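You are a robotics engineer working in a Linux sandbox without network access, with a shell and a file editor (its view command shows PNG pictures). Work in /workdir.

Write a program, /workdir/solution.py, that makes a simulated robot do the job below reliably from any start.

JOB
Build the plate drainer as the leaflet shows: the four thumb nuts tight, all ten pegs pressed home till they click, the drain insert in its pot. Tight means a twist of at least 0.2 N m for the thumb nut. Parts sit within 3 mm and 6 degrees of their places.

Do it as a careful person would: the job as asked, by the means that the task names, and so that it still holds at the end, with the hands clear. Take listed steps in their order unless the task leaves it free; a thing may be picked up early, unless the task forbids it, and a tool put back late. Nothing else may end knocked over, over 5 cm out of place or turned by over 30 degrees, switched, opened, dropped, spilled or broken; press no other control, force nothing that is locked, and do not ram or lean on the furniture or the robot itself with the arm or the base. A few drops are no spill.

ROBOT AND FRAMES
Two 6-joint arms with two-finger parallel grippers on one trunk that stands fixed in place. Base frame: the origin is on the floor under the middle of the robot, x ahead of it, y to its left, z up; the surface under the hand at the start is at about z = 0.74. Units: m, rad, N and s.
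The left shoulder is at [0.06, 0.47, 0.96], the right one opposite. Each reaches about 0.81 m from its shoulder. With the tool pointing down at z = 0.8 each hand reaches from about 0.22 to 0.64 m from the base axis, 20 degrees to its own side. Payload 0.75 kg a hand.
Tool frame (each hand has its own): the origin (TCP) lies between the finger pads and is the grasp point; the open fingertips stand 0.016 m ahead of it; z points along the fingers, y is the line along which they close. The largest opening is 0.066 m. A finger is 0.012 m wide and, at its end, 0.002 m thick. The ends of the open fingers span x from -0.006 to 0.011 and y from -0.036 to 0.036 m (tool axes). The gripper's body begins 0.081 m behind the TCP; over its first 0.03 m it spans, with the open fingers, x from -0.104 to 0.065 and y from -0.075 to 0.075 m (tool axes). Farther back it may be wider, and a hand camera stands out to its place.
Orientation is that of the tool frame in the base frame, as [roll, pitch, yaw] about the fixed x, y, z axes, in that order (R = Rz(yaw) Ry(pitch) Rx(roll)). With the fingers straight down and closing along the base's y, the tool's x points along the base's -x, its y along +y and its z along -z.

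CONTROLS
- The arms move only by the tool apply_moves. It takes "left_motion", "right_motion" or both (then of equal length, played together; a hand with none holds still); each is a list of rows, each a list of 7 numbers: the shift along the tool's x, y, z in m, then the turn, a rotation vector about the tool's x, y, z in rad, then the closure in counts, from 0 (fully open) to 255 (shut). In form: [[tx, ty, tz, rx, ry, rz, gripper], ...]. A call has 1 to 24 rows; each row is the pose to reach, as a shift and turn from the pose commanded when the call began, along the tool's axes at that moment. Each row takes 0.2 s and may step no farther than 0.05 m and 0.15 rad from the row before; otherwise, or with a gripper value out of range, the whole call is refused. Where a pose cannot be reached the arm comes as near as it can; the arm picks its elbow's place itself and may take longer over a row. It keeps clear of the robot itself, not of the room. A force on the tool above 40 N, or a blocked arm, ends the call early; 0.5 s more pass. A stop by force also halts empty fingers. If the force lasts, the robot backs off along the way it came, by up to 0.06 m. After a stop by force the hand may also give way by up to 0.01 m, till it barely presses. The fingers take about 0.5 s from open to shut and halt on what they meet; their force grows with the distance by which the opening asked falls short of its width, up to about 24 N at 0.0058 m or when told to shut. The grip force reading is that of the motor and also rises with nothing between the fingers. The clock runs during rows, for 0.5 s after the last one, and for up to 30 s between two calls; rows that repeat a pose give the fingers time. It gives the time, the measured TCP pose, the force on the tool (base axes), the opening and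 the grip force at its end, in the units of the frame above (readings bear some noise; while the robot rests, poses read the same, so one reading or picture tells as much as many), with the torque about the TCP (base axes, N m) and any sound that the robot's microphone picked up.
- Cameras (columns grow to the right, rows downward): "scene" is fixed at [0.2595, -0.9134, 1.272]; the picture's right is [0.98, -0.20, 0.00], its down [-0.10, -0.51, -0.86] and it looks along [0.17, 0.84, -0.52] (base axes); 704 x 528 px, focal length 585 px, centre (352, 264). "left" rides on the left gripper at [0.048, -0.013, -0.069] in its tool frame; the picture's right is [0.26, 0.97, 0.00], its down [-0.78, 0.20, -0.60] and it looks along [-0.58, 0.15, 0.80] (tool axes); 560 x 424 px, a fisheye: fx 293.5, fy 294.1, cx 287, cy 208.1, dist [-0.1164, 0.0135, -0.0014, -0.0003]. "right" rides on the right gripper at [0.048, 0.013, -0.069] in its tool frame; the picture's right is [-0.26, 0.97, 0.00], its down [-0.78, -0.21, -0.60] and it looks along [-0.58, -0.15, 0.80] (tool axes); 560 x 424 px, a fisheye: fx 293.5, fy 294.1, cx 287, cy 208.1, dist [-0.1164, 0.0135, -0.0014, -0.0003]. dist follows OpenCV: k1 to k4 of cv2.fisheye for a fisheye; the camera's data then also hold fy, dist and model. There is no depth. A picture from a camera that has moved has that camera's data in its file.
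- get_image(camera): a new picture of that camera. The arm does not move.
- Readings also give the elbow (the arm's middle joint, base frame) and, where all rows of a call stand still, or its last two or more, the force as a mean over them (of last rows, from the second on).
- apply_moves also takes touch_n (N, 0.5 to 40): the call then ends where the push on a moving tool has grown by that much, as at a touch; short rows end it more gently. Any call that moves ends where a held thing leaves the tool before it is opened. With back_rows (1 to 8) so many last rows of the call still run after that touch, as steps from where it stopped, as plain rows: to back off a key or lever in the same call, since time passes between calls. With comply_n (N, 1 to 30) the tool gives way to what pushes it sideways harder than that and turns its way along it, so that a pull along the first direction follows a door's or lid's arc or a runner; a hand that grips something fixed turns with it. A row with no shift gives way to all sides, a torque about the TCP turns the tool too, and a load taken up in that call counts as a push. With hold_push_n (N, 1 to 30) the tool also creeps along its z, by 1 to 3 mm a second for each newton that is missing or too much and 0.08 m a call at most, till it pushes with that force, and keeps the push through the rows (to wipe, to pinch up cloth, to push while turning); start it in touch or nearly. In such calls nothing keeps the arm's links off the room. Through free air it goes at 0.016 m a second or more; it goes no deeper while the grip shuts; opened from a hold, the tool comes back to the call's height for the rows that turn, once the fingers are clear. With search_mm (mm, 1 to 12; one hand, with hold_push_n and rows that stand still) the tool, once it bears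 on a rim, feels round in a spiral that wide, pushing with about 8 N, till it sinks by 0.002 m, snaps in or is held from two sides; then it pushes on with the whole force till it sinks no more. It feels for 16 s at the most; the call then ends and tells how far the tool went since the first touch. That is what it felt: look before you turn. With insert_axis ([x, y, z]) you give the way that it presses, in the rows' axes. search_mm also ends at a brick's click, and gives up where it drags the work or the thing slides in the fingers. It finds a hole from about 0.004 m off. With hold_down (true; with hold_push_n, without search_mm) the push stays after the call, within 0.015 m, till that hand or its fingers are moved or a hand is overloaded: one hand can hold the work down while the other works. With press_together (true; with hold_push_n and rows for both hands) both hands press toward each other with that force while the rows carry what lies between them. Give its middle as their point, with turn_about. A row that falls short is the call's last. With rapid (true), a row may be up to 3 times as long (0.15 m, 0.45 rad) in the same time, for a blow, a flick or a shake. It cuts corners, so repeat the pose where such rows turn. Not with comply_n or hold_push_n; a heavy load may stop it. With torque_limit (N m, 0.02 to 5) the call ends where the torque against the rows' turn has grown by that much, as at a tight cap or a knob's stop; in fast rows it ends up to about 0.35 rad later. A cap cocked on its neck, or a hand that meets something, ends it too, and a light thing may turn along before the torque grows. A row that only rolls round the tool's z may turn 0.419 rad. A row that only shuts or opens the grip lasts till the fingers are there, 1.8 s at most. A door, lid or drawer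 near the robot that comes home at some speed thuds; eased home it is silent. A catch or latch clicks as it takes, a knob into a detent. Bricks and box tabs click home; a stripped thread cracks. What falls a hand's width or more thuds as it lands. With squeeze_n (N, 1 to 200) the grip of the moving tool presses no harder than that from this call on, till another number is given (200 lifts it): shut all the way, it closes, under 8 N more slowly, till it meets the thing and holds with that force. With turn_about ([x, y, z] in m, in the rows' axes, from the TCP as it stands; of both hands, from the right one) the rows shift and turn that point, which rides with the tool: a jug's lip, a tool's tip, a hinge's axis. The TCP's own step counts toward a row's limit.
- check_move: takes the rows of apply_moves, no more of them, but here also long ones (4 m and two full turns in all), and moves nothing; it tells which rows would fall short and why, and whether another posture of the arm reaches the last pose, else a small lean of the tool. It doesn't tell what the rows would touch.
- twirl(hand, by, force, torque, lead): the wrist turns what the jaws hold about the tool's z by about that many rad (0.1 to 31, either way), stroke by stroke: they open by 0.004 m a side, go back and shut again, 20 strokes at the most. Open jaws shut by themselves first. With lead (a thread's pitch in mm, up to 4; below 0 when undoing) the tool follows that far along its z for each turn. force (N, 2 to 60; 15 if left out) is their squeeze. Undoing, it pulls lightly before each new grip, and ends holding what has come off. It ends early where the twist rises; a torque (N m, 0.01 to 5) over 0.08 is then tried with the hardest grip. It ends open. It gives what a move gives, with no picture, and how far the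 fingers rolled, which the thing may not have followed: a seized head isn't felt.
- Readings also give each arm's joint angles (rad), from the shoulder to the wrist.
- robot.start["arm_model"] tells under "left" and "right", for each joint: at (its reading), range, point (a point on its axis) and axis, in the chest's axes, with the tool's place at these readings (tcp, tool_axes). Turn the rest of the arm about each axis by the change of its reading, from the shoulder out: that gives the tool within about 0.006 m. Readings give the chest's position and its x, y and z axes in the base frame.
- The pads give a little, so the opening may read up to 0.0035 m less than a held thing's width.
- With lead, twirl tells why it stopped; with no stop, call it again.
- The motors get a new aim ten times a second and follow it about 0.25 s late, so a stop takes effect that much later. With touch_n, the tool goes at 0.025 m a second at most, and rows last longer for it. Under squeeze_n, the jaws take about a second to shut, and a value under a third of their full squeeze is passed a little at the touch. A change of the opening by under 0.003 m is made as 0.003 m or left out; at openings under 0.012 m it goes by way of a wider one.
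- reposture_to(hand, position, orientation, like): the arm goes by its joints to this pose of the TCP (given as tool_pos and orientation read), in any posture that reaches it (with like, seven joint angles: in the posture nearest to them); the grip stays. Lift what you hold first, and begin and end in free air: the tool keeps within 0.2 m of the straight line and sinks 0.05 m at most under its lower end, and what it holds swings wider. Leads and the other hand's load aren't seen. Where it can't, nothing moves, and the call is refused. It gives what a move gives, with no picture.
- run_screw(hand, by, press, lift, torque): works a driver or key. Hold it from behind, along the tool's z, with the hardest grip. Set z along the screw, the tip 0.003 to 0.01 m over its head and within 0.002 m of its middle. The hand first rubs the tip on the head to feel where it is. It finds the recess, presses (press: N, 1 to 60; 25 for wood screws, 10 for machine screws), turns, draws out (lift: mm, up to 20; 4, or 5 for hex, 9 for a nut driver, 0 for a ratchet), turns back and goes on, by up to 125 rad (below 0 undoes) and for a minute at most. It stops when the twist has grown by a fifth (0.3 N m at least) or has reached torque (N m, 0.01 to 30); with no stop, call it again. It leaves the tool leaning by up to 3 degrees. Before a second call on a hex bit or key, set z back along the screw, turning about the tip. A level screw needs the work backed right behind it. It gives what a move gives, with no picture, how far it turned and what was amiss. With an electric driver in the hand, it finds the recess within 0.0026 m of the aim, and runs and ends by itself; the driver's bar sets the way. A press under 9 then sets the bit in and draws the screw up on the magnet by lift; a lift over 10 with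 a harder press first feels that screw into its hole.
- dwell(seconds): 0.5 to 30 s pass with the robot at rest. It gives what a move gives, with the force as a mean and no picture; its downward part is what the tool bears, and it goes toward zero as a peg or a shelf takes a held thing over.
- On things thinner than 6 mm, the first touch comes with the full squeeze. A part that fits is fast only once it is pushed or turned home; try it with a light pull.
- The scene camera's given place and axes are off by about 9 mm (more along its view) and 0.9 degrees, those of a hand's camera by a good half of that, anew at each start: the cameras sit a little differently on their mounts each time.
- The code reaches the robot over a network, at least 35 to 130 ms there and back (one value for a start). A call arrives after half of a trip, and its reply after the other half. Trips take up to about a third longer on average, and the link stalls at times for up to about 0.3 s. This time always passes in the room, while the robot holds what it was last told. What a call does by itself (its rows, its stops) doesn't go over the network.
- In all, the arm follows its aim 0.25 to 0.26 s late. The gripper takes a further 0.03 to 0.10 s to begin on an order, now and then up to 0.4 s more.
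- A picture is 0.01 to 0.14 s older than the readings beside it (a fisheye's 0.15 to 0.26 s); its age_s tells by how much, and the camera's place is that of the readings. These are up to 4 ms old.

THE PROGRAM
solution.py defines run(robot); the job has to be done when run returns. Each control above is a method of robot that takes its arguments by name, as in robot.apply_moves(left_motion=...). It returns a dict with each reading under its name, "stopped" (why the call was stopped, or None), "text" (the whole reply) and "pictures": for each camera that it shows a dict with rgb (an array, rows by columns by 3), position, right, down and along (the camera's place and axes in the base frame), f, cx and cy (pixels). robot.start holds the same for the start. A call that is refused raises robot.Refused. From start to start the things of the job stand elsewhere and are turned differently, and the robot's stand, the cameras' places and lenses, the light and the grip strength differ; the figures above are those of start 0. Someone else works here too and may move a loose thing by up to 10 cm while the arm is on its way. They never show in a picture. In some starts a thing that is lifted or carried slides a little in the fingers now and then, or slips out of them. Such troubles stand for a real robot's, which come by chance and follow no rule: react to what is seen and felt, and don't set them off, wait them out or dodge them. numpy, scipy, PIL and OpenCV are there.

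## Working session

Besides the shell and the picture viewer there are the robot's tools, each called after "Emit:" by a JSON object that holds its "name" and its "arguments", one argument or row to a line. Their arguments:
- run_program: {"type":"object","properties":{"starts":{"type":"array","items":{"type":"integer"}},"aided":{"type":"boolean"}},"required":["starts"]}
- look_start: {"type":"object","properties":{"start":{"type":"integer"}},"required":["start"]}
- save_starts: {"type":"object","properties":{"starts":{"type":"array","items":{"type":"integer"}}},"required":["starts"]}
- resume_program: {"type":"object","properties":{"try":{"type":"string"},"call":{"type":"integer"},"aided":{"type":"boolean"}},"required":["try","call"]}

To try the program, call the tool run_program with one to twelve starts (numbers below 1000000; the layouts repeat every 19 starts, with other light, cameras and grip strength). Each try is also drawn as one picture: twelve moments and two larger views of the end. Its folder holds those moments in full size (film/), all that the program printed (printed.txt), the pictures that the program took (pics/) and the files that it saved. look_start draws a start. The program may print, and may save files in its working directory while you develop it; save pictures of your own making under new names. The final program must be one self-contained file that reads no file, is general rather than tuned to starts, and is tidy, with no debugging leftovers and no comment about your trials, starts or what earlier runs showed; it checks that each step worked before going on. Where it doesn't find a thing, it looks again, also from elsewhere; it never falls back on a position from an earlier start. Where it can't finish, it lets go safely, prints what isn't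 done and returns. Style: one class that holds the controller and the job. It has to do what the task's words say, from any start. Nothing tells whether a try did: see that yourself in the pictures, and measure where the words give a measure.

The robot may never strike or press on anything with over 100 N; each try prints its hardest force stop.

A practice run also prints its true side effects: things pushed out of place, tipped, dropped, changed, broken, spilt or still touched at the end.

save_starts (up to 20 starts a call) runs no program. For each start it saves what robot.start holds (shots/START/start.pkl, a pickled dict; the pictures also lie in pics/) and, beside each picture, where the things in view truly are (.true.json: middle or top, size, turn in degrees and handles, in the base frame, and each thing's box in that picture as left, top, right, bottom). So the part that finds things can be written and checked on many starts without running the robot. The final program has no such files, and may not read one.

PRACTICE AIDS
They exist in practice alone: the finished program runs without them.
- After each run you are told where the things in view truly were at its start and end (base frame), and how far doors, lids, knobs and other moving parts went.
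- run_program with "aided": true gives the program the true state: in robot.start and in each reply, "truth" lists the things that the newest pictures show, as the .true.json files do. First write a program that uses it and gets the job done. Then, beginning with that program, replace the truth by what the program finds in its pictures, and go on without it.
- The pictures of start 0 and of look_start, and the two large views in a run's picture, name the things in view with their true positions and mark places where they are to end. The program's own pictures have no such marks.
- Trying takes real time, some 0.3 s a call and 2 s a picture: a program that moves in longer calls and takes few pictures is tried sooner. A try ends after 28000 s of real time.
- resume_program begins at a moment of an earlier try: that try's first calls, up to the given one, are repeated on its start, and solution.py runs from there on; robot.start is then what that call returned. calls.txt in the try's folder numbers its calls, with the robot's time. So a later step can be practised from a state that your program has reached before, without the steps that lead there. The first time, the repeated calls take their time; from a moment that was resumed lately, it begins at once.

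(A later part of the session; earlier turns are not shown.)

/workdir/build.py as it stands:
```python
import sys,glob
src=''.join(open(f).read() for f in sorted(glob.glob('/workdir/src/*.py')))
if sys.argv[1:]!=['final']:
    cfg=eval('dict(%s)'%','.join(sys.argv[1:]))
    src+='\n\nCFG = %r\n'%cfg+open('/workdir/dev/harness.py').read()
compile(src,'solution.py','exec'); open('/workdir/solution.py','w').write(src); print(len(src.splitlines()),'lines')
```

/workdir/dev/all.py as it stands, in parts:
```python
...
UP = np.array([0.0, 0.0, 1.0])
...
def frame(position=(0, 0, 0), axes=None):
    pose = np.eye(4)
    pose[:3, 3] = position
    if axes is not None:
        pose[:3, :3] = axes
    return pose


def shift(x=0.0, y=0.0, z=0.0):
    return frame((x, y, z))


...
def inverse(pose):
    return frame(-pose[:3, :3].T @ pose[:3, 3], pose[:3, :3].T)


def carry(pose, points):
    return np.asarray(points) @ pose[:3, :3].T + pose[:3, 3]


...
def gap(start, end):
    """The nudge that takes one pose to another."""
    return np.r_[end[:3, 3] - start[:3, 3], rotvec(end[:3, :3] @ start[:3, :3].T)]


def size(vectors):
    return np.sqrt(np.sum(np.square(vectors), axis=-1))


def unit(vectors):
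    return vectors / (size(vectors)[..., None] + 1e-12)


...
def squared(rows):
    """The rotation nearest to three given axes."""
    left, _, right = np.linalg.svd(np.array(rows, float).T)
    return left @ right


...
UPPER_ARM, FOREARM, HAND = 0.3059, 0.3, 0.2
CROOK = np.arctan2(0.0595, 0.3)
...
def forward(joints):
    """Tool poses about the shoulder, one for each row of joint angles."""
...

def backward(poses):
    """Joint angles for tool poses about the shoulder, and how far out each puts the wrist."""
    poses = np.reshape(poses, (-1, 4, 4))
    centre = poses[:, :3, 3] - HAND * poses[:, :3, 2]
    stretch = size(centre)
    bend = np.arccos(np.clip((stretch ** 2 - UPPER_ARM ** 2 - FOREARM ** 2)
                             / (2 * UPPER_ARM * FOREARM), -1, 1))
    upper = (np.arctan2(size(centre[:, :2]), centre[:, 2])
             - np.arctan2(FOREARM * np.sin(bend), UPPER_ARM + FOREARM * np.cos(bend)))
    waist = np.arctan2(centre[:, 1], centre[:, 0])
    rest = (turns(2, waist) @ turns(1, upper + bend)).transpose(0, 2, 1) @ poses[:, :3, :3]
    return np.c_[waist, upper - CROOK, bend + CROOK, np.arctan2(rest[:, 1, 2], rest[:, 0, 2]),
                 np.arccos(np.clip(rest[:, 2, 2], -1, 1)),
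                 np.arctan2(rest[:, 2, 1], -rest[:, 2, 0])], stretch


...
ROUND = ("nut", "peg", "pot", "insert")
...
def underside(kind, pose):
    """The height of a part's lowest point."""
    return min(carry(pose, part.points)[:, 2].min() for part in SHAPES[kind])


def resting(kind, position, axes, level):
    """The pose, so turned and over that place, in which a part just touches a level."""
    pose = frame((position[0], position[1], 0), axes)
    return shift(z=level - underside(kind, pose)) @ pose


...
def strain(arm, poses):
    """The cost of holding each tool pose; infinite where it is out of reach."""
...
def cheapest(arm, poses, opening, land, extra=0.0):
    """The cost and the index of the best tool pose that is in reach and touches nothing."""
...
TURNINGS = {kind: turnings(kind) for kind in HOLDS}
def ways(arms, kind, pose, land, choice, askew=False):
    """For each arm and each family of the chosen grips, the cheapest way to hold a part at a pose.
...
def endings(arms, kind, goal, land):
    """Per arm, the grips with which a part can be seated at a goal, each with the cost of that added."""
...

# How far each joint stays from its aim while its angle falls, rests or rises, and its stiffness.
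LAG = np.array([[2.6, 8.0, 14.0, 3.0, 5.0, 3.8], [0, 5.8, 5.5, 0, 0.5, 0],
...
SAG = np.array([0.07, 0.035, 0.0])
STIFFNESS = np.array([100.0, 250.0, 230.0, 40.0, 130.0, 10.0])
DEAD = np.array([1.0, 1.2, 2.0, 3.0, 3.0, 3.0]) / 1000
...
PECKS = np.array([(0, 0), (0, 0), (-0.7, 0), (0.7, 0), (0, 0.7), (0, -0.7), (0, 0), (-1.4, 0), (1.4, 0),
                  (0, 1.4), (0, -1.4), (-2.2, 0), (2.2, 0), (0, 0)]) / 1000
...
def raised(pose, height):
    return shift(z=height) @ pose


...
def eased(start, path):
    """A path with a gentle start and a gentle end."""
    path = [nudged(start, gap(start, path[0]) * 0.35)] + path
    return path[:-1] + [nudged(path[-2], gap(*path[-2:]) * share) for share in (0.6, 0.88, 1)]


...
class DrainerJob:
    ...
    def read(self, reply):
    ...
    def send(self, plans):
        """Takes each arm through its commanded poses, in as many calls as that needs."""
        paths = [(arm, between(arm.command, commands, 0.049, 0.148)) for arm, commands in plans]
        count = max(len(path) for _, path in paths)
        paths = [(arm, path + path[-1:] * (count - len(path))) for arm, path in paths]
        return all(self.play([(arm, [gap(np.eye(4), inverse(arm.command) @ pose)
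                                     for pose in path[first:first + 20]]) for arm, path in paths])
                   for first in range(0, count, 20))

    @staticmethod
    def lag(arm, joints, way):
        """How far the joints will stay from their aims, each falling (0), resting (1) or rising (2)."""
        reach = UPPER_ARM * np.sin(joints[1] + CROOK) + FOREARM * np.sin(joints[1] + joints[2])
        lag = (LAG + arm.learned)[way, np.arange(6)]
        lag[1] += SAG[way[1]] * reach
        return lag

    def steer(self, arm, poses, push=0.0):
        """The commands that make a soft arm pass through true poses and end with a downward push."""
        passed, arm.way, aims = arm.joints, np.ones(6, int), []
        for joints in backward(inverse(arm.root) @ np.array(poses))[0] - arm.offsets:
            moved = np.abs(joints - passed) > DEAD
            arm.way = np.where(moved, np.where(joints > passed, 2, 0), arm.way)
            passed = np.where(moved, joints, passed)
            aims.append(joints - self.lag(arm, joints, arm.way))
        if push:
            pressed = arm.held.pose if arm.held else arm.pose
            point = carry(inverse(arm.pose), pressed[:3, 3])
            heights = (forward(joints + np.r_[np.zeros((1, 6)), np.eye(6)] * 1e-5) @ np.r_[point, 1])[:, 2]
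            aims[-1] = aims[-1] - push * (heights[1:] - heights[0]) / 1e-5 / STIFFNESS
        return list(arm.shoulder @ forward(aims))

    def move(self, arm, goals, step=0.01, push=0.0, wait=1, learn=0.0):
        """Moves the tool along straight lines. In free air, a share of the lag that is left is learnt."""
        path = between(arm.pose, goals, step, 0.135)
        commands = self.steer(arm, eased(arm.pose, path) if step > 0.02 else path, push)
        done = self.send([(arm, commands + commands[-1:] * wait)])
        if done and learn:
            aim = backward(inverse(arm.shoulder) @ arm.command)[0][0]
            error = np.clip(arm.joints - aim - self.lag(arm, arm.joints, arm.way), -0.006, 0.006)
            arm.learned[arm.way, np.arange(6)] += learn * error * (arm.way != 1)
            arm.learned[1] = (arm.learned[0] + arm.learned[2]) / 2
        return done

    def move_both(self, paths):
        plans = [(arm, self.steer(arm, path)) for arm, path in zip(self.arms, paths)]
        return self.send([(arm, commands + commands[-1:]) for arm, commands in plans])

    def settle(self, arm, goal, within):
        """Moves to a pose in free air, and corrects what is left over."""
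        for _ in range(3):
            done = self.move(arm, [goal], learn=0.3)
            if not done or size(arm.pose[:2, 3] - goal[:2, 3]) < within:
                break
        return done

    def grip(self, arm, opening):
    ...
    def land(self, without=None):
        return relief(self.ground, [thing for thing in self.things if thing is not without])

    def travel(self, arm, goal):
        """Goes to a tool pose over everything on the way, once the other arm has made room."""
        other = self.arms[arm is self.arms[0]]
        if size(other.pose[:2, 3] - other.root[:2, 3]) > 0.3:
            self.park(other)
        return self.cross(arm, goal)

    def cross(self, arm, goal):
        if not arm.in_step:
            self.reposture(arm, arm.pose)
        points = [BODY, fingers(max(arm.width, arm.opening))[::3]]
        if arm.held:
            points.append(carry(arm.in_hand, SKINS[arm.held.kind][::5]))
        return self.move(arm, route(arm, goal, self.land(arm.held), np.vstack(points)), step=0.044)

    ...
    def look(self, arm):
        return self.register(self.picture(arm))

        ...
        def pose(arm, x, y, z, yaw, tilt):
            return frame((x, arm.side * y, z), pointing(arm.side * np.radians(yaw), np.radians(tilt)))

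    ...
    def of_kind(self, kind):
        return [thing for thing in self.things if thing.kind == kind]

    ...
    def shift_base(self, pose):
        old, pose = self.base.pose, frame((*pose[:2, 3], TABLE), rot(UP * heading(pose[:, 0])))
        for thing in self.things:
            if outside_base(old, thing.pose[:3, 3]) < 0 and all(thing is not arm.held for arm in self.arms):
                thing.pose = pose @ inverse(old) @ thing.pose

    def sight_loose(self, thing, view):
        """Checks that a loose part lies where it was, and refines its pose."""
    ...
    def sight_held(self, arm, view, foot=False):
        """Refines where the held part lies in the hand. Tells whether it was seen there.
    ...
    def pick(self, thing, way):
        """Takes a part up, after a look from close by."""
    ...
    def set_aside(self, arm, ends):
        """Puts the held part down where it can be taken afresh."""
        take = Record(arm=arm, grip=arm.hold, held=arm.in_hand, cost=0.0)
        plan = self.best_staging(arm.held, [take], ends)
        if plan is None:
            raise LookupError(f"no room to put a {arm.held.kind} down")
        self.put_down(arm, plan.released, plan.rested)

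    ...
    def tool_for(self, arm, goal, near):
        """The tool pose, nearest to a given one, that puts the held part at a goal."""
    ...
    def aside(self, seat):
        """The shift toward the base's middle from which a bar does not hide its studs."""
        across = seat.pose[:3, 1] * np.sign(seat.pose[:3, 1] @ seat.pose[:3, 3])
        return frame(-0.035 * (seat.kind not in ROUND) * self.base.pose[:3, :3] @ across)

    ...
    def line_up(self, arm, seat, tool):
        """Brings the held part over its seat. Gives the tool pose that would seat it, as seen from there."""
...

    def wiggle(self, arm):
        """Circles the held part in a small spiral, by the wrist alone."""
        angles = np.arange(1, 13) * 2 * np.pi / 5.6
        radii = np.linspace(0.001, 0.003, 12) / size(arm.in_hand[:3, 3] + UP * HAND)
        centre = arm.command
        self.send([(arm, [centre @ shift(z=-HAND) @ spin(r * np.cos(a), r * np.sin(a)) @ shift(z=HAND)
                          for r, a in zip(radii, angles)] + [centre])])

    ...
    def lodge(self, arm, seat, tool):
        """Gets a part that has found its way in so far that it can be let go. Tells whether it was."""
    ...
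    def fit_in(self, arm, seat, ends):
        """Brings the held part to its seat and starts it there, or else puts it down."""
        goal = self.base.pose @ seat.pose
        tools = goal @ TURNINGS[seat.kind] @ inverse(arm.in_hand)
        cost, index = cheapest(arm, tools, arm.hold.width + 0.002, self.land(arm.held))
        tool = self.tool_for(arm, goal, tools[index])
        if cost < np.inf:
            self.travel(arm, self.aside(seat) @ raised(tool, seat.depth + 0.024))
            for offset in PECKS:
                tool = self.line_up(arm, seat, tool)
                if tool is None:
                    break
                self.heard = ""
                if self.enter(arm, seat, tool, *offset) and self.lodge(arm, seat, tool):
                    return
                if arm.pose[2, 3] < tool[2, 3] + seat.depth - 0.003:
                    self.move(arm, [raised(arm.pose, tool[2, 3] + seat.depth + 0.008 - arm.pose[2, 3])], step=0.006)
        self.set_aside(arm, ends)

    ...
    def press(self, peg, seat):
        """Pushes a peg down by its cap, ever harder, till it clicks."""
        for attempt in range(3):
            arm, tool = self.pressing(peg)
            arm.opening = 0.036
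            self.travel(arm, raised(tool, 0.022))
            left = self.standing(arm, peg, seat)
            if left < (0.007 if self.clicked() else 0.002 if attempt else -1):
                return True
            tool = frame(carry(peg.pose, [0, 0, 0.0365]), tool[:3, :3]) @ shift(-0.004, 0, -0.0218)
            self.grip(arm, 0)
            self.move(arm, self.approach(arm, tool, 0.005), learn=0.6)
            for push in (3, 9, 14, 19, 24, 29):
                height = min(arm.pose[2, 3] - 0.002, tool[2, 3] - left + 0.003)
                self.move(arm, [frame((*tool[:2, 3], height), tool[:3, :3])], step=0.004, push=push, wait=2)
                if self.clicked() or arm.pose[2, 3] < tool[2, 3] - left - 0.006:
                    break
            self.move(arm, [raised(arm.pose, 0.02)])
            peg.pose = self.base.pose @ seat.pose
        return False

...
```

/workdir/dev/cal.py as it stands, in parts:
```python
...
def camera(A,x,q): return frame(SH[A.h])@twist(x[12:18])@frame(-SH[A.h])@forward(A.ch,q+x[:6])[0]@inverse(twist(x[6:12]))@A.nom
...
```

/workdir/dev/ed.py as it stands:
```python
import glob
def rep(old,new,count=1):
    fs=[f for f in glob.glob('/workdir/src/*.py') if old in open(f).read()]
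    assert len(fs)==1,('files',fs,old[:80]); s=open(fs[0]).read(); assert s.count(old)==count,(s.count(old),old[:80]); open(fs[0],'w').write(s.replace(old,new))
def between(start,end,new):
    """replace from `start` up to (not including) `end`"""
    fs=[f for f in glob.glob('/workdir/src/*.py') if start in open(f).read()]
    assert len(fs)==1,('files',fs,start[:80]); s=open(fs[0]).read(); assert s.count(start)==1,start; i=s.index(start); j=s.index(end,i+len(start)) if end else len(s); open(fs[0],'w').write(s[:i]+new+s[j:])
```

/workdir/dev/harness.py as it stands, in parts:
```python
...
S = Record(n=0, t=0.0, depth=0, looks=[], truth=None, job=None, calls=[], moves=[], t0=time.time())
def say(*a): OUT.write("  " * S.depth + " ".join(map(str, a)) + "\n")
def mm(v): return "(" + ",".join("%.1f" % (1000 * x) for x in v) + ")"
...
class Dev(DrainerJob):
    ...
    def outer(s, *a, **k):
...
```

```bash
cd /workdir && cat > dev/e1.py <<'EOF'
exec(open('/workdir/dev/ed.py').read())
rep('''def backward(poses):''','''def leverage(joints, riding):
    """How each joint, column by column, nudges a pose that rides with the tool."""
    poses = forward(joints + np.eye(7, 6, -1) * 1e-5) @ riding
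    turned = poses[1:, :3, :3] @ poses[0, :3, :3].T
    return np.r_[(poses[1:, :3, 3] - poses[0, :3, 3]).T, turned[:, [2, 0, 1], [1, 2, 0]].T] / 1e-5


def backward(poses):''')
between('# How far each joint stays from its aim','STIFFNESS =','''# How far each joint stays from its aim while its angle falls, rests or rises: of itself,
# and per metre of the lever on which the hand's weight pulls at it.
LAG = np.array([[2.4, 0.7, 6.2, 2.0, 4.0, 3.3], [0, -2.8, -0.5, 0, 0.2, 0],
                [-2.6, -6.4, -7.2, -2.0, -3.6, -3.8]]) / 1000
SAG = np.array([[0, shoulder, 0.021, 0.075, 0.06, 0] for shoulder in (0.091, 0.057, 0.022)])
''')
between('''        reach = UPPER_ARM * np.sin(joints[1] + CROOK) + FOREARM''','''    def steer(''','''        levers = -leverage(joints, shift(z=-0.1))[2]
        return (LAG + arm.learned + SAG * levers)[way, np.arange(6)]

    def learn(self, arm, gain):
        """Takes over a share of the lag that was not foreseen in a move through free air."""
        aim = backward(inverse(arm.shoulder) @ arm.command)[0][0]
        error = np.clip(arm.joints - aim - self.lag(arm, arm.joints, arm.way), -0.006, 0.006)
        arm.learned[arm.way, np.arange(6)] += gain * error * (arm.way != 1)
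        arm.learned[1] = (arm.learned[0] + arm.learned[2]) / 2

''')
between('''            pressed = arm.held.pose if arm.held else arm.pose''','''        return list(arm.shoulder @ forward(aims))''','''            aims[-1] = aims[-1] - push * leverage(joints, np.eye(4))[2] / STIFFNESS
''')
between('''    def move(self, arm, goals''','''    def move_both''','''    def move(self, arm, goals, step=0.01, push=0.0, wait=1):
        """Moves the tool along straight lines."""
        path = between(arm.pose, goals, step, 0.135)
        commands = self.steer(arm, eased(arm.pose, path) if step > 0.02 else path, push)
        return self.send([(arm, commands + commands[-1:] * wait)])

    def jog(self, arm, turn, rows=1):
        """Turns some joints by so much. The others are left at ease, where friction holds them."""
        arm.way = 1 + np.sign(turn).astype(int)
        steps = arm.joints + np.outer(np.r_[1:rows + 1, rows] / rows, turn)
        return self.send([(arm, list(arm.shoulder @ forward(steps - self.lag(arm, steps[-1], arm.way))))])

    def bow(self, arm, depth):
        """Lowers or raises the hand by the shoulder alone, which keeps closest to its line."""
        shoulder = -depth / leverage(arm.joints, arm.in_hand)[2, 1]
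        return self.jog(arm, np.eye(6)[1] * shoulder, int(abs(depth) / 0.005) + 1)

''')
rep('''            done = self.move(arm, [goal], learn=0.3)
            if not done or size(arm.pose[:2, 3] - goal[:2, 3]) < within:
                break
        return done
''','''            if not self.move(arm, [goal]):
                break
            self.learn(arm, 0.2)
            if size(arm.pose[:2, 3] - goal[:2, 3]) < within:
                break
''')
between('''    @staticmethod
    def approach(''','''    def wiggle(''','''    def line_up(self, arm, seat, tool, touched):
        """Brings the held part over its seat. Gives the tool pose that would seat it, as seen from there.

        A picture leaves some doubt along the line of sight; where the part has touched, that is settled.
        """
        for _ in range(4):
            hover = self.aside(seat) @ raised(tool, seat.depth + (0.007 if seat.kind == "peg" else 0.011))
            miss = gap(arm.pose, hover)
            if size(miss[:2]) > 0.005 or abs(miss[2]) > 0.004 or size(miss[3:]) > 0.035:
                self.move(arm, [raised(arm.pose, max(miss[2], 0)), hover], step=0.008)
            view = self.look(arm)
            goal = self.aim(seat, view) if self.sight_held(arm, view, seat.kind == "peg") else None
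            if goal is None:
                self.move(arm, [raised(arm.pose, 0.008)])
                continue
            if touched is not None and seat.kind in ROUND:
                line = carry(goal @ sole(seat.kind), UP * seat.depth) - view.camera[:3, 3]
                error = (touched @ arm.in_hand)[2, 3] - goal[2, 3] - seat.depth
                goal = frame(line / line[2] * np.clip(error, -0.003, 0.003)) @ goal
            tool, earlier = self.tool_for(arm, goal, tool), tool
            miss = gap(earlier, tool)
            if strain(arm, tool[None])[0] == np.inf:
                break
            if size(miss[:2]) < 0.005 and size(miss[3:]) < 0.05:
                if seat.kind not in ROUND:
                    self.move(arm, [raised(tool, seat.depth + 0.008)])
                return tool
        return None

    def trim(self, arm, tool, point, with_roll):
        """Sets waist and wrist so that a bow takes a point of the hand to where a tool pose has it."""
        joints, axes = [0, 1, 4] + [5] * with_roll, [0, 1, 2] + [5] * with_roll
        for _ in range(7):
            slopes = (leverage(arm.joints, point) * np.c_[[1, 1, 1, 0, 0, 0.1]])[np.ix_(axes, joints)]
            miss = (gap(arm.pose @ point, tool @ point) * [1, 1, 1, 0, 0, 0.1])[axes]
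            turn = np.zeros(6)
            turn[joints] = np.linalg.solve(slopes.T @ slopes + 1e-4 * np.eye(len(joints)), slopes.T @ miss)
            turn[joints] *= np.abs(turn[joints]) * size(slopes.T) > 0.00045
            turn[1] = 0
            if not turn.any() or not self.jog(arm, turn):
                break
            self.learn(arm, 0.25)

    def enter(self, arm, seat, tool, out, across):
        """Tries the held part on its seat, a little off its aim. Tells whether it found its way in."""
        outward = unit((tool[:3, 3] - arm.root[:3, 3]) * [1, 1, 0])
        mouth = frame(out * outward + across * np.cross(UP, outward)) @ raised(tool, seat.depth)
        self.trim(arm, mouth, arm.in_hand @ sole(seat.kind), seat.kind not in ROUND)
        self.bow(arm, gap(mouth @ arm.in_hand, arm.held.pose)[2] + 0.005)
        return gap(mouth @ arm.in_hand, arm.held.pose)[2] < (-0.001 if seat.kind == "nut" else -0.0025)

''')
between('''            for offset in PECKS:''','''        self.set_aside(arm, ends)''','''            touched = None
            for offset in PECKS:
                tool = self.line_up(arm, seat, tool, touched)
                if tool is None:
                    break
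                self.heard = ""
                entered = self.enter(arm, seat, tool, *offset)
                if entered and self.lodge(arm, seat, tool):
                    return
                touched = None if entered else arm.pose
                depth = tool[2, 3] + seat.depth - arm.pose[2, 3]
                if depth > 0.004:
                    self.move(arm, [raised(arm.pose, depth + 0.008)], step=0.006)
                else:
                    self.bow(arm, -depth - 0.008)
''')
rep('''            self.move(arm, self.approach(arm, tool, 0.005), learn=0.6)
''','''            self.settle(arm, raised(tool, 0.005), 0.0012)
''')
rep('''def resting(kind''','''def sole(kind):
    """From a part's origin down to the middle of its underside."""
    return shift(z=underside(kind, np.eye(4)))


def resting(kind''')
EOF
./py dev/e1.py && cat > ex/peck.py <<'EOF'
rng=np.random.default_rng(1)
def offs(arm,seat,tag):
    keep=arm.in_hand
    v=job.look(arm); ok=job.sight_held(arm,v,True); g=job.aim(seat,v)
    foot=carry(arm.held.pose,[0,0,-.0425]); d=foot-carry(g,[0,0,-.0425+seat.depth])
    ray=unit(foot-v.camera[:3,3]); dp=d-ray*d[2]/ray[2]
    say('X',tag,ok,'d',mm(d),'plane',mm(dp[:2]),'pitch %.3f'%np.arctan2(-arm.in_hand[0,2],-arm.in_hand[2,2]))
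    arm.in_hand=keep; arm.held.pose=arm.pose@keep
seat=job.open_seats[0]; land=job.land()
for a in job.arms: a.learned*=0
ends=endings(job.arms,'peg',job.base.pose@seat.pose,land)
loose=sorted([t for t in job.of_kind('peg') if not t.seat],key=lambda t:size(t.pose[:2,3]-job.base.pose[:2,3]))
way,thing=min([(w,t) for t in loose[:4] for w in ways(job.arms,'peg',t.pose,land,lambda a:ends[a.name],True)[:1]],key=lambda o:o[0].cost)
job.pick(thing,way); arm=way.arm
goal=job.base.pose@seat.pose; tools=goal@TURNINGS['peg']@inverse(arm.in_hand); c,i=cheapest(arm,tools,.013,job.land(thing)); tool=job.tool_for(arm,goal,tools[i])
job.travel(arm,raised(tool,seat.depth+.024)); touched=None
for k in range(22):
    tool=job.line_up(arm,seat,tool,touched)
    if tool is None: break
    o=rng.uniform(-1,1,2)*(0 if k<8 else .002); n0=S.n
    r=job.enter(arm,seat,tool,*o)
    foot=arm.in_hand@sole('peg'); e=gap(raised(tool,seat.depth)@foot,arm.pose@foot)[:3]; out=unit((tool[:3,3]-arm.root[:3,3])*[1,1,0])
    say('X',k,'aim',mm(o),'calls',S.n-n0,'IN' if r else '--','landed',mm([e@out,e@np.cross(UP,out),e[2]]))
    offs(arm,seat,'')
    touched=None if r else arm.pose
    depth=tool[2,3]+seat.depth-arm.pose[2,3]
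    if depth>.004: job.move(arm,[raised(arm.pose,depth+.008)],step=.006)
    else: job.bow(arm,-depth-.008)
say(arm.learned*1000)
EOF
python3 build.py "resume='/workdir/runs/027_start19/ck/217.pkl'" "script='/workdir/ex/peck.py'"
```

```text
1910 lines
```

Emit:
{"name": "resume_program", "arguments": {
  "try": "027_start19",
  "call": 217
}}

```text
start 19: the program ran to its end; ended at 417 s after 83 calls; force stops 0; side effects: drainer peg0 is still touched; picture: runs/035_start19/film.png
truly, at the start (base frame, m): drainer base middle [0.523, -0.039, 0.764], turned -96.0 degrees; short bearer middle [0.327, -0.031, 0.748], turned 66.0 degrees; peg rail middle [0.477, 0.285, 0.759], turned -2.0 degrees; short bearer middle [0.554, 0.216, 0.758], turned -2.0 degrees; peg rail middle [0.52, 0.363, 0.759], turned 11.0 degrees; cutlery pot middle [0.312, -0.386, 0.786], turned 99.0 degrees; drain insert middle [0.354, -0.294, 0.8], turned 57.0 degrees; thumb nut middle [0.447, -0.513, 0.747], turned -42.0 degrees; thumb nut middle [0.337, -0.21, 0.747], turned -84.0 degrees; thumb nut middle [0.608, -0.245, 0.751], turned -2.0 degrees; thumb nut middle [0.396, -0.486, 0.747], turned 95.0 degrees; plate peg middle [0.425, -0.279, 0.792], turned -90.0 degrees; plate peg middle [0.425, -0.317, 0.792], turned -90.0 degrees; plate peg middle [0.425, -0.355, 0.792], turned -90.0 degrees; plate peg middle [0.425, -0.393, 0.792], turned -90.0 degrees; plate peg middle [0.425, -0.431, 0.792], turned -90.0 degrees
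truly, at the end (base frame, m): drainer base middle [0.379, -0.022, 0.764], turned -91.0 degrees; short bearer middle [0.377, -0.088, 0.754], turned -1.0 degrees; peg rail middle [0.335, 0.017, 0.771], turned -91.0 degrees; short bearer middle [0.381, 0.121, 0.754], turned -1.0 degrees; peg rail middle [0.424, 0.015, 0.771], turned -91.0 degrees; cutlery pot middle [0.312, -0.386, 0.786], turned 99.0 degrees; drain insert middle [0.354, -0.294, 0.8], turned 57.0 degrees; thumb nut middle [0.447, -0.513, 0.747], turned -42.0 degrees; thumb nut middle [0.337, -0.21, 0.747], turned -84.0 degrees; thumb nut middle [0.608, -0.245, 0.751], turned -2.0 degrees; thumb nut middle [0.423, -0.089, 0.787], turned 116.0 degrees; plate peg middle [0.427, 0.08, 0.82], turned 148.0 degrees; plate peg middle [0.425, -0.317, 0.792], turned -90.0 degrees; plate peg middle [0.425, -0.355, 0.792], turned -90.0 degrees; plate peg middle [0.425, -0.393, 0.792], turned -90.0 degrees; plate peg middle [0.425, -0.431, 0.792], turned -90.0 degrees
Traceback (most recent call last):
  File "solution.py", line 1906, in run
    if CFG.get("script"): exec(open(CFG["script"]).read(), {**globals(), "job": job})
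                          ~~~~^^^^^^^^^^^^^^^^^^^^^^^^^^^^^^^^^^^^^^^^^^^^^^^^^^^^^^^
  File "<string>", line 24, in <module>
  File "<string>", line 5, in offs
  File "solution.py", line 58, in carry
    return np.asarray(points) @ pose[:3, :3].T + pose[:3, 3]
                                ~~~~^^^^^^^^
TypeError: 'NoneType' object is not subscriptable

calls 300 sim 417 wall 206
```

```bash
cd /workdir && grep "^ *X" runs/035_start19/log.txt | sed 's/^ *//' | paste - - | cut -c1-170; tail -5 runs/035_start19/log.txt
```

```text
X 0 aim (0.0,0.0) calls 3 IN landed (-0.6,0.4,-2.7)	X  True d (-0.1,0.4,-2.2) plane (-1.1,-0.7) pitch 0.477
X 1 aim (-0.0,0.0) calls 4 IN landed (-0.4,0.0,-2.9)	X  True d (0.4,0.1,-2.9) plane (-0.9,-1.3) pitch 0.478
X 2 aim (-0.0,-0.0) calls 7 -- landed (-0.1,0.4,-2.4)	X  True d (0.5,0.3,-2.7) plane (-0.7,-1.0) pitch 0.494
X 3 aim (0.0,-0.0) calls 7 -- landed (0.3,0.7,2.1)	X  True d (1.1,0.6,-1.0) plane (0.7,0.2) pitch 0.521
X 4 aim (0.0,-0.0) calls 8 -- landed (1.9,-0.5,0.3)	X  True d (1.4,1.0,-0.3) plane (1.3,0.9) pitch 0.533
X 5 aim (0.0,0.0) calls 1 -- landed (1.2,-0.3,0.5)	X  True d (1.6,1.8,0.4) plane (1.7,2.0) pitch 0.536
X 6 aim (-0.0,0.0) calls 2 -- landed (0.2,0.0,-2.5)	X  True d (0.1,0.1,-2.1) plane (-0.8,-0.9) pitch 0.525
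X 7 aim (-0.0,-0.0) calls 7 -- landed (0.5,-0.6,2.3)	X  True d (1.6,0.5,1.2) plane (2.1,1.1) pitch 0.532
X 8 aim (-1.5,-0.4) calls 6 -- landed (-2.1,0.1,-1.6)	
  File "solution.py", line 58, in carry
    return np.asarray(points) @ pose[:3, :3].T + pose[:3, 3]
                                ~~~~^^^^^^^^
TypeError: 'NoneType' object is not subscriptable
```

```bash
cd /workdir && dev/lg 035_start19 'line_up' 150 140 | grep -v "sight_base" | cut -c1-135
```

```text
> line_up right peg 1 of the far row (423.7,80.8,844.4)l29 None
#226 349.1 R5 (423.4,79.2,862.7) s0.566 q-0.02 F[-4,-5,2] Tz-0.03 w10.6 e(-0.3,-1.6,-2.7) 022100
- sight_held right True = True [18 fits s0.70 n103 d(-0.4,-0.3,-0.9) r(30.4,-16.1,-15.9)]
- aim peg 1 of the far row = (421.4,79.5,810.6)l0 [4 fits s0.76 n80 d(-0.2,0.9,-0.2) r(-0.7,-0.5,-1.2)]
> enter right peg 1 of the far row (423.1,80.7,845.5)l29 0 0
#228 350.4 R2 (421.2,83.2,863.1) s0.565 q-0.02 F[3,5,0] Tz0.03 w10.6
#229 351.4 R2 (420.4,81.5,862.1) s0.565 q-0.02 F[0,-3,-1] Tz0.04 w10.6
#230 352.6 R3 (419.6,81.4,856.8) s0.565 q-0.02 F[-2,-2,5] Tz-0.04 w10.6
X 0 aim (0.0,0.0) calls 3 IN landed (-0.6,0.4,-2.7)
- sight_held right True = True [18 fits s0.88 n87 d(-0.2,0.2,-0.3) r(2.0,-19.8,-0.2)]
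- aim peg 1 of the far row = (421.3,79.7,810.8)l0 [4 fits s0.78 n132 d(45.7,36.7,33.2) r(1.4,-0.2,-0.2)]
X  True d (-0.1,0.4,-2.2) plane (-1.1,-0.7) pitch 0.477
#232 354.4 R4 (419.8,83.1,867.3) s0.566 q-0.02 F[2,3,-4] Tz0.02 w10.6
> line_up right peg 1 of the far row (423.1,80.7,845.5)l29 None
#233 355.6 R3 (421.7,81.9,866.3) s0.569 q-0.02 F[-9,-14,0] Tz-0.03 w10.6 e(-1.4,1.2,-0.3) 020220
- sight_held right True = True [18 fits s0.90 n87 d(0.0,0.3,-0.6) r(2.1,-11.5,-0.1)]
- aim peg 1 of the far row = (421.2,79.8,810.9)l0 [4 fits s0.75 n130 d(45.9,36.4,33.3) r(1.1,-1.2,2.5)]
> enter right peg 1 of the far row (423.8,81.7,845.1)l28 -0 0
#235 356.8 R2 (424.5,82.8,866.5) s0.569 q-0.01 F[6,10,0] Tz-0.01 w10.6
#236 357.8 R2 (422.6,81.5,866.4) s0.569 q-0.01 F[-5,-9,-2] Tz-0.02 w10.6
#237 358.8 R2 (423.3,82.5,867.3) s0.570 q-0.01 F[2,3,-1] Tz-0.01 w10.6
#238 360.2 R4 (422.6,81.3,856.2) s0.570 q-0.01 F[-7,-12,2] Tz0.05 w10.6
X 1 aim (-0.0,0.0) calls 4 IN landed (-0.4,0.0,-2.9)
- sight_held right True = True [18 fits s0.89 n86 d(-0.3,-0.1,0.2) r(4.2,-8.0,-2.2)]
- aim peg 1 of the far row = (421.3,79.8,810.9)l0 [4 fits s0.78 n138 d(45.7,36.6,33.3) r(1.8,-0.4,-2.3)]
X  True d (0.4,0.1,-2.9) plane (-0.9,-1.3) pitch 0.478
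#240 361.9 R4 (423.8,83.4,867.1) s0.571 q-0.01 F[4,7,-3] Tz-0.03 w10.6
> line_up right peg 1 of the far row (423.8,81.7,845.1)l28 None
- sight_held right True = True [18 fits s0.90 n87 d(0.3,0.0,-0.2) r(0.4,8.7,0.0)]
- aim peg 1 of the far row = (421.6,79.6,810.6)l0 [4 fits s0.75 n130 d(46.2,36.1,33.1) r(0.1,-1.3,-0.0)]
> enter right peg 1 of the far row (424.3,81.6,844.7)l28 -0 -0
#242 363.2 R2 (425.4,83.4,868.9) s0.571 q-0.02 F[-1,-2,-1] Tz-0.02 w10.6
#243 364.2 R2 (425.3,83.2,869.0) s0.571 q-0.02 F[-2,-3,-3] Tz-0.04 w10.6
#244 365.2 R2 (424.9,83.4,869.2) s0.571 q-0.02 F[-2,-2,-1] Tz0.00 w10.6
#245 366.2 R2 (424.7,83.5,869.1) s0.572 q-0.02 F[-4,-8,-2] Tz-0.01 w10.6
#246 367.2 R2 (424.8,83.6,869.2) s0.571 q-0.02 F[3,6,0] Tz0.01 w10.6
#247 368.2 R2 (424.5,82.9,868.1) s0.572 q-0.02 F[5,7,0] Tz-0.02 w10.6
#248 369.6 R4 (423.7,82.2,856.3) s0.572 q-0.02 F[-7,-11,3] Tz-0.05 w10.6
X 2 aim (-0.0,-0.0) calls 7 -- landed (-0.1,0.4,-2.4)
- sight_held right True = True [18 fits s0.89 n87 d(-0.1,-0.0,0.1) r(1.9,-2.9,-0.8)]
- aim peg 1 of the far row = (421.2,79.7,810.8)l0 [4 fits s0.79 n137 d(45.3,36.6,33.2) r(1.2,-0.2,-0.4)]
X  True d (0.5,0.3,-2.7) plane (-0.7,-1.0) pitch 0.494
#250 371.2 R4 (425.5,85.4,868.6) s0.573 q-0.02 F[9,14,-1] Tz-0.07 w10.6
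> line_up right peg 1 of the far row (424.3,81.6,844.7)l28 (423.7,82.2,856.3)l28
- sight_held right True = True [18 fits s0.88 n88 d(0.3,0.1,-0.1) r(-2.0,13.7,1.4)]
- aim peg 1 of the far row = (421.5,79.2,810.9)l0 [4 fits s0.80 n73 d(1.6,-0.3,0.6) r(0.1,-1.3,2.6)]
> enter right peg 1 of the far row (425.1,82.2,842.4)l29 0 -0
#252 372.5 R2 (425.4,85.5,869.0) s0.573 q-0.02 F[-2,-3,0] Tz-0.03 w10.6
#253 373.5 R2 (425.7,85.9,869.3) s0.573 q-0.02 F[1,2,0] Tz-0.05 w10.6
#254 374.5 R2 (425.9,85.3,870.3) s0.574 q-0.01 F[-6,-10,-3] Tz0.03 w10.6
#255 375.5 R2 (426.8,85.3,873.3) s0.574 q-0.01 F[-7,-10,-3] Tz-0.01 w10.6
#256 376.5 R2 (427.4,86.2,875.0) s0.575 q-0.01 F[-7,-9,-2] Tz-0.05 w10.6
#257 377.5 R2 (426.9,85.7,874.7) s0.575 q-0.01 F[-4,-5,-3] Tz0.03 w10.6
#258 379.3 R6 (425.5,84.1,858.4) s0.575 q-0.01 F[-5,-6,6] Tz0.05 w10.6
X 3 aim (0.0,-0.0) calls 7 -- landed (0.3,0.7,2.1)
- sight_held right True = True [18 fits s0.90 n88 d(0.1,-0.1,-0.1) r(2.4,8.0,-1.2)]
- aim peg 1 of the far row = (420.9,79.9,811.3)l0 [4 fits s0.74 n86 d(0.8,0.7,0.7) r(0.1,-1.0,2.4)]
X  True d (1.1,0.6,-1.0) plane (0.7,0.2) pitch 0.521
#260 380.8 R3 (426.1,84.5,868.1) s0.574 q-0.01 F[9,12,-3] Tz-0.01 w10.6
> line_up right peg 1 of the far row (425.1,82.2,842.4)l29 (425.5,84.1,858.4)l28
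#261 382.0 R3 (424.8,82.2,866.0) s0.570 q-0.03 F[9,17,-1] Tz-0.00 w10.6 e(-0.3,0.0,2.6) 002200
- sight_held right True = True [18 fits s0.89 n89 d(0.2,-0.0,-0.2) r(1.0,10.3,-0.5)]
- aim peg 1 of the far row = (421.7,79.7,810.9)l0 [4 fits s0.75 n78 d(1.9,0.5,0.1) r(-0.4,-0.5,-2.0)]
> enter right peg 1 of the far row (424.4,81.7,844.5)l30 0 -0
#263 383.3 R2 (426.8,84.5,867.7) s0.569 q-0.03 F[1,1,-1] Tz0.02 w10.6
#264 384.3 R2 (426.5,84.5,867.6) s0.570 q-0.03 F[5,7,1] Tz0.02 w10.6
#265 385.3 R2 (425.0,82.8,866.3) s0.569 q-0.03 F[-4,-8,-3] Tz0.02 w10.6
#266 386.4 R2 (426.9,83.8,869.1) s0.570 q-0.03 F[2,2,0] Tz0.05 w10.6
#267 387.4 R2 (426.1,84.1,869.0) s0.570 q-0.03 F[-2,-2,-2] Tz0.01 w10.6
#268 388.4 R2 (426.0,84.2,869.2) s0.570 q-0.03 F[0,-2,-1] Tz0.01 w10.6
#269 389.4 R2 (425.9,84.3,869.4) s0.570 q-0.03 F[-1,-1,-1] Tz-0.02 w10.6
#270 391.0 R5 (425.4,83.7,858.8) s0.570 q-0.03 F[-4,-7,6] Tz-0.04 w10.6
X 4 aim (0.0,-0.0) calls 8 -- landed (1.9,-0.5,0.3)
- sight_held right True = True [18 fits s0.89 n90 d(0.3,0.1,-0.2) r(-3.8,9.6,2.6)]
- aim peg 1 of the far row = (421.3,79.9,811.0)l0 [4 fits s0.76 n80 d(1.4,1.1,-0.0) r(-1.1,-0.6,2.7)]
X  True d (1.4,1.0,-0.3) plane (1.3,0.9) pitch 0.533
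#272 392.4 R3 (425.9,84.7,866.1) s0.571 q-0.03 F[6,8,-2] Tz0.00 w10.6
> line_up right peg 1 of the far row (424.4,81.7,844.5)l30 (425.4,83.7,858.8)l29
- sight_held right True = True [18 fits s0.89 n90 d(0.2,0.2,-0.2) r(-4.3,9.9,2.8)]
- aim peg 1 of the far row = (421.7,80.1,811.6)l0 [4 fits s0.79 n77 d(1.5,0.5,1.5) r(1.3,-1.3,2.4)]
> enter right peg 1 of the far row (424.5,82.2,844.9)l30 0 0
#274 394.1 R4 (425.7,84.5,859.3) s0.570 q-0.03 F[-4,-6,5] Tz-0.01 w10.6
X 5 aim (0.0,0.0) calls 1 -- landed (1.2,-0.3,0.5)
- sight_held right True = True [18 fits s0.89 n91 d(0.0,0.0,-0.1) r(0.0,0.8,0.2)]
- aim peg 1 of the far row = (421.4,79.7,810.7)l0 [4 fits s0.77 n80 d(1.1,0.2,-0.1) r(-0.8,-0.8,-0.1)]
X  True d (1.6,1.8,0.4) plane (1.7,2.0) pitch 0.536
#276 395.6 R3 (425.4,86.2,870.3) s0.571 q-0.03 F[4,6,-2] Tz-0.03 w10.6
> line_up right peg 1 of the far row (424.5,82.2,844.9)l30 (425.7,84.5,859.3)l29
#277 396.8 R3 (424.9,83.0,867.5) s0.566 q-0.03 F[10,17,-2] Tz-0.03 w10.6 e(0.4,0.8,1.6) 002200
- sight_held right True = True [18 fits s0.89 n90 d(-0.1,0.1,0.1) r(-1.7,-2.5,1.1)]
- aim peg 1 of the far row = (421.5,79.6,810.5)l0 [4 fits s0.79 n77 d(0.9,-0.2,0.9) r(0.2,-1.2,3.0)]
> enter right peg 1 of the far row (423.6,81.0,845.3)l30 -0 0
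#279 398.0 R2 (424.7,82.7,867.3) s0.566 q-0.03 F[2,2,-1] Tz0.00 w10.6
#280 399.4 R4 (424.2,81.8,856.8) s0.567 q-0.03 F[1,2,4] Tz0.05 w10.6
X 6 aim (-0.0,0.0) calls 2 -- landed (0.2,0.0,-2.5)
- sight_held right True = True [18 fits s0.88 n90 d(0.0,0.1,-0.1) r(-1.8,-0.8,1.3)]
- aim peg 1 of the far row = (421.2,79.6,810.9)l1 [4 fits s0.78 n128 d(45.3,36.4,33.3) r(0.9,-1.0,-2.1)]
X  True d (0.1,0.1,-2.1) plane (-0.8,-0.9) pitch 0.525
#282 401.1 R4 (425.0,82.8,867.8) s0.567 q-0.03 F[1,2,-4] Tz-0.04 w10.6
> line_up right peg 1 of the far row (423.6,81.0,845.3)l30 (424.2,81.8,856.8)l29
- sight_held right True = True [18 fits s0.89 n91 d(0.0,0.2,-0.1) r(-5.5,2.0,3.5)]
- aim peg 1 of the far row = (421.6,79.5,811.3)l2 [4 fits s0.77 n75 d(1.4,-0.4,1.0) r(0.4,-1.0,1.7)]
> enter right peg 1 of the far row (424.8,82.2,842.9)l30 -0 -0
#284 402.4 R2 (428.4,83.5,869.9) s0.567 q-0.03 F[2,4,0] Tz0.02 w10.6
#285 403.4 R2 (426.8,82.9,867.6) s0.566 q-0.03 F[7,12,1] Tz-0.01 w10.6
#286 404.4 R2 (426.3,82.7,866.0) s0.566 q-0.02 F[3,5,0] Tz-0.01 w10.6
#287 405.4 R2 (426.3,82.8,866.2) s0.566 q-0.02 F[-2,-3,-2] Tz0.02 w10.6
#288 406.4 R2 (426.3,83.0,866.5) s0.566 q-0.02 F[-1,-3,-3] Tz-0.02 w10.6
#289 407.4 R2 (426.3,83.3,867.9) s0.566 q-0.02 F[-5,-8,-3] Tz0.01 w10.6
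#290 408.9 R5 (426.1,82.3,859.2) s0.566 q-0.03 F[-2,-5,5] Tz0.05 w10.6
X 7 aim (-0.0,-0.0) calls 7 -- landed (0.5,-0.6,2.3)
- sight_held right True = True [18 fits s0.90 n90 d(0.1,0.1,-0.2) r(-2.3,-1.7,1.5)]
- aim peg 1 of the far row = (421.6,80.4,809.7)l4 [4 fits s0.75 n133 d(46.0,36.9,32.2) r(1.5,-1.0,0.2)]
X  True d (1.6,0.5,1.2) plane (2.1,1.1) pitch 0.532
#292 410.4 R3 (426.4,82.8,862.7) s0.566 q-0.03 F[0,0,-5] Tz-0.02 w10.6
> line_up right peg 1 of the far row (424.8,82.2,842.9)l30 (426.1,82.3,859.2)l30
- sight_held right True = True [18 fits s0.89 n90 d(0.1,0.2,-0.2) r(-4.7,2.5,3.0)]
- aim peg 1 of the far row = (422.9,81.4,806.6)l9 [4 fits s0.85 n69 d(-0.7,-4.1,-1.8) r(-1.4,-0.3,-2.5)]
> enter right peg 1 of the far row (424.0,81.6,843.8)l30 -0.001464 -0.0003875
#294 411.7 R2 (425.3,81.6,862.3) s0.566 q-0.02 F[0,0,-1] Tz-0.04 w10.6
#295 412.7 R2 (425.0,80.9,861.9) s0.566 q-0.02 F[2,2,-1] Tz0.02 w10.6
#296 413.7 R2 (424.8,81.0,862.0) s0.566 q-0.03 F[-1,-3,-1] Tz-0.00 w10.6
#297 414.7 R2 (424.9,81.2,862.4) s0.566 q-0.03 F[-2,-1,-2] Tz-0.04 w10.6
#298 415.7 R2 (425.2,81.5,862.9) s0.567 q-0.03 F[-4,-5,-2] Tz0.01 w10.6
#299 417.1 R4 (424.4,80.8,856.1) s0.567 q-0.03 F[-7,-11,3] Tz0.02 w10.6
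X 8 aim (-1.5,-0.4) calls 6 -- landed (-2.1,0.1,-1.6)
- sight_held right True = True [18 fits s0.89 n87 d(-0.6,0.1,0.2) r(-2.6,-24.8,1.6)]
- aim peg 1 of the far row = None [5 fits s0.35 n86 d(-12.7,7.6,0.0) r(1.8,0.2,-5.4)]
Traceback (most recent call last):
File "solution.py",line 1906,in run
if CFG.get("script"): exec(open(CFG["script"]).read(),{**globals(),"job": job})
~~~~^^^^^^^^^^^^^^^^^^^^^^^^^^^^^^^^^^^^^^^^^^^^^^^^^^^^^^^
```

```bash
cd /workdir && cat > dev/e1.py <<'EOF'
exec(open('/workdir/dev/ed.py').read())
rep('''                thing.pose = pose @ inverse(old) @ thing.pose
''','''                thing.pose = pose @ inverse(old) @ thing.pose
        self.base.pose = pose
''')
EOF
./py dev/e1.py && python3 - <<'EOF'
s=open('/workdir/ex/peck.py').read()
s=s[:s.index('for k in range(22)')]+'''for t in job.things: t.pose=frame(t.pose[:3,3],squared(t.pose[:3,:3].T))
for k in range(3):
    for d in (.012,-.012):
        z=arm.pose[2,3]; job.bow(arm,d); say('Y free',d,mm([arm.pose[2,3]-z]))
for k in range(14):
    tool=job.line_up(arm,seat,tool,None)
    if tool is None: break
    o=rng.uniform(-1,1,2)*(0 if k<5 else .0015); n0=S.n
    r=job.enter(arm,seat,tool,*o)
    def where():
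        foot=arm.in_hand@sole('peg'); e=gap(raised(tool,seat.depth)@foot,arm.pose@foot)[:3]; out=unit((tool[:3,3]-arm.root[:3,3])*[1,1,0])
        return mm([e@out,e@np.cross(UP,out),e[2]])+' z%.1f'%(1000*arm.pose[2,3])
    say('X',k,'aim',mm(o),'calls',S.n-n0,'landed',where())
    if k%2: job.bow(arm,.007)
    else: job.move(arm,[raised(arm.pose,-.007)],step=.004)
    say('X','bow' if k%2 else 'mov',where())
    offs(arm,seat,'')
    depth=tool[2,3]+seat.depth-arm.pose[2,3]
    job.move(arm,[raised(arm.pose,depth+.008)],step=.006)
say(arm.learned*1000)
'''
open('/workdir/ex/peck.py','w').write(s)
EOF
python3 build.py "resume='/workdir/runs/027_start19/ck/217.pkl'" "script='/workdir/ex/peck.py'"
```

```text
1911 lines
```

Emit:
{"name": "resume_program", "arguments": {
  "try": "027_start19",
  "call": 217
}}

```text
start 19: the program ran to its end; ended at 501 s after 163 calls; force stops 0; side effects: drainer peg0 is still touched; picture: runs/036_start19/film.png
truly, at the start (base frame, m): drainer base middle [0.523, -0.039, 0.764], turned -96.0 degrees; short bearer middle [0.327, -0.031, 0.748], turned 66.0 degrees; peg rail middle [0.477, 0.285, 0.759], turned -2.0 degrees; short bearer middle [0.554, 0.216, 0.758], turned -2.0 degrees; peg rail middle [0.52, 0.363, 0.759], turned 11.0 degrees; cutlery pot middle [0.312, -0.386, 0.786], turned 99.0 degrees; drain insert middle [0.354, -0.294, 0.8], turned 57.0 degrees; thumb nut middle [0.447, -0.513, 0.747], turned -42.0 degrees; thumb nut middle [0.337, -0.21, 0.747], turned -84.0 degrees; thumb nut middle [0.608, -0.245, 0.751], turned -2.0 degrees; thumb nut middle [0.396, -0.486, 0.747], turned 95.0 degrees; plate peg middle [0.425, -0.279, 0.792], turned -90.0 degrees; plate peg middle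 [0.425, -0.317, 0.792], turned -90.0 degrees; plate peg middle [0.425, -0.355, 0.792], turned -90.0 degrees; plate peg middle [0.425, -0.393, 0.792], turned -90.0 degrees; plate peg middle [0.425, -0.431, 0.792], turned -90.0 degrees
truly, at the end (base frame, m): drainer base middle [0.379, -0.022, 0.764], turned -91.0 degrees; short bearer middle [0.377, -0.088, 0.754], turned -1.0 degrees; peg rail middle [0.335, 0.017, 0.771], turned -91.0 degrees; short bearer middle [0.381, 0.121, 0.754], turned -1.0 degrees; peg rail middle [0.424, 0.015, 0.771], turned -91.0 degrees; cutlery pot middle [0.312, -0.386, 0.786], turned 99.0 degrees; drain insert middle [0.354, -0.294, 0.8], turned 57.0 degrees; thumb nut middle [0.447, -0.513, 0.747], turned -42.0 degrees; thumb nut middle [0.337, -0.21, 0.747], turned -84.0 degrees; thumb nut middle [0.608, -0.245, 0.751], turned -2.0 degrees; thumb nut middle [0.423, -0.089, 0.787], turned 116.0 degrees; plate peg middle [0.427, 0.081, 0.835], turned 156.0 degrees; plate peg middle [0.425, -0.317, 0.792], turned -90.0 degrees; plate peg middle [0.425, -0.355, 0.792], turned -90.0 degrees; plate peg middle [0.425, -0.393, 0.792], turned -90.0 degrees; plate peg middle [0.425, -0.431, 0.792], turned -90.0 degrees
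calls 380 sim 501 wall 363
```

```bash
cd /workdir && grep "^ *Y" runs/036_start19/log.txt; grep "^ *X" runs/036_start19/log.txt | sed 's/^ *//' | paste - - - | cut -c1-190; tail -5 runs/036_start19/log.txt
```

```text
Y free 0.012 (-9.2)
Y free -0.012 (13.9)
Y free 0.012 (-9.5)
Y free -0.012 (14.7)
Y free 0.012 (-13.6)
Y free -0.012 (12.7)
X 0 aim (0.0,0.0) calls 4 landed (1.1,0.6,-0.9) z857.6	X mov (1.8,0.6,-3.8) z854.7	X  True d (0.9,0.5,-4.1) plane (-0.9,-1.4) pitch 0.506
X 1 aim (-0.0,0.0) calls 2 landed (-0.3,0.5,-2.7) z856.1	X bow (-0.1,0.5,-3.6) z855.2	X  True d (0.3,0.7,-3.2) plane (-1.1,-0.9) pitch 0.515
X 2 aim (-0.0,-0.0) calls 8 landed (-0.2,0.8,-1.9) z857.4	X mov (1.7,0.9,-4.1) z855.2	X  True d (0.2,0.6,-3.2) plane (-1.2,-0.9) pitch 0.534
X 3 aim (0.0,-0.0) calls 2 landed (-0.4,0.1,-2.9) z855.8	X bow (1.0,0.1,-4.4) z854.3	X  True d (0.6,0.8,-4.0) plane (-1.1,-1.1) pitch 0.531
X 4 aim (0.0,-0.0) calls 8 landed (-0.4,-0.8,-1.8) z858.4	X mov (3.1,-0.7,-1.8) z858.4	X  True d (3.0,1.0,0.2) plane (3.1,1.1) pitch 0.608
X 5 aim (0.8,0.1) calls 8 landed (2.0,-0.1,-1.2) z857.9	X bow (3.1,-0.1,-1.7) z857.5	X  True d (1.3,1.0,-0.7) plane (1.0,0.6) pitch 0.635
X 6 aim (-0.5,0.9) calls 7 landed (-1.0,1.1,-1.2) z858.4	X mov (1.2,1.1,-1.4) z858.2	X  True d (-1.2,-0.6,-0.7) plane (-1.6,-1.0) pitch 0.645
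X 7 aim (-0.6,-0.1) calls 7 landed (-0.7,0.2,-1.5) z857.9	X bow (0.1,0.2,-1.7) z857.8	X  True d (-0.5,-1.7,-0.8) plane (-0.9,-2.1) pitch 0.650
X 8 aim (-1.1,-0.3) calls 6 landed (-2.0,-0.6,-1.2) z857.8	X mov (1.8,-0.2,-1.5) z857.6	X  True d (0.2,-2.0,-1.4) plane (-0.4,-2.8) pitch 0.709
X 9 aim (-0.9,-0.7) calls 6 landed (-1.8,-0.2,-1.5) z857.7	X bow (-0.9,-0.1,-1.6) z857.6	X  True d (-0.7,-1.7,-1.2) plane (-1.2,-2.3) pitch 0.706
X 10 aim (0.8,-0.7) calls 6 landed (0.0,0.5,-0.3) z859.7	X mov (0.6,0.3,-2.9) z857.1	X  True d (0.2,0.1,-2.3) plane (-1.1,-1.3) pitch 0.701
X 11 aim (-0.0,1.4) calls 8 landed (-0.1,1.3,-0.4) z859.6	X bow (-1.0,1.5,-1.9) z858.1	X  True d (-1.4,-0.3,-1.2) plane (-2.1,-1.0) pitch 0.692
X 12 aim (1.4,0.7) calls 5 landed (2.1,0.4,-2.5) z857.6	X mov (4.4,0.2,-6.2) z853.9	X  True d (1.6,1.2,-5.2) plane (-1.2,-1.7) pitch 0.709
X 13 aim (0.1,-0.7) calls 7 landed (0.4,-0.1,-3.0) z856.8	X bow (0.4,0.0,-4.9) z854.9	X  True d (1.3,1.7,-4.0) plane (-1.0,-0.9) pitch 0.733
#380 500.6 app R4 (423.9,80.3,870.6) s0.524 q5=-0.05 F[3, 5, -4] Tz-0.01 w10.8
   e(1.4,-0.0,2.7) 100022
[[ 1.2225  0.      0.      0.     -0.904  -0.974 ]
 [ 0.6162  0.6    -0.441   0.     -2.1302 -0.487 ]
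 [ 0.0099  1.2    -0.882   0.     -3.3564  0.    ]]
```

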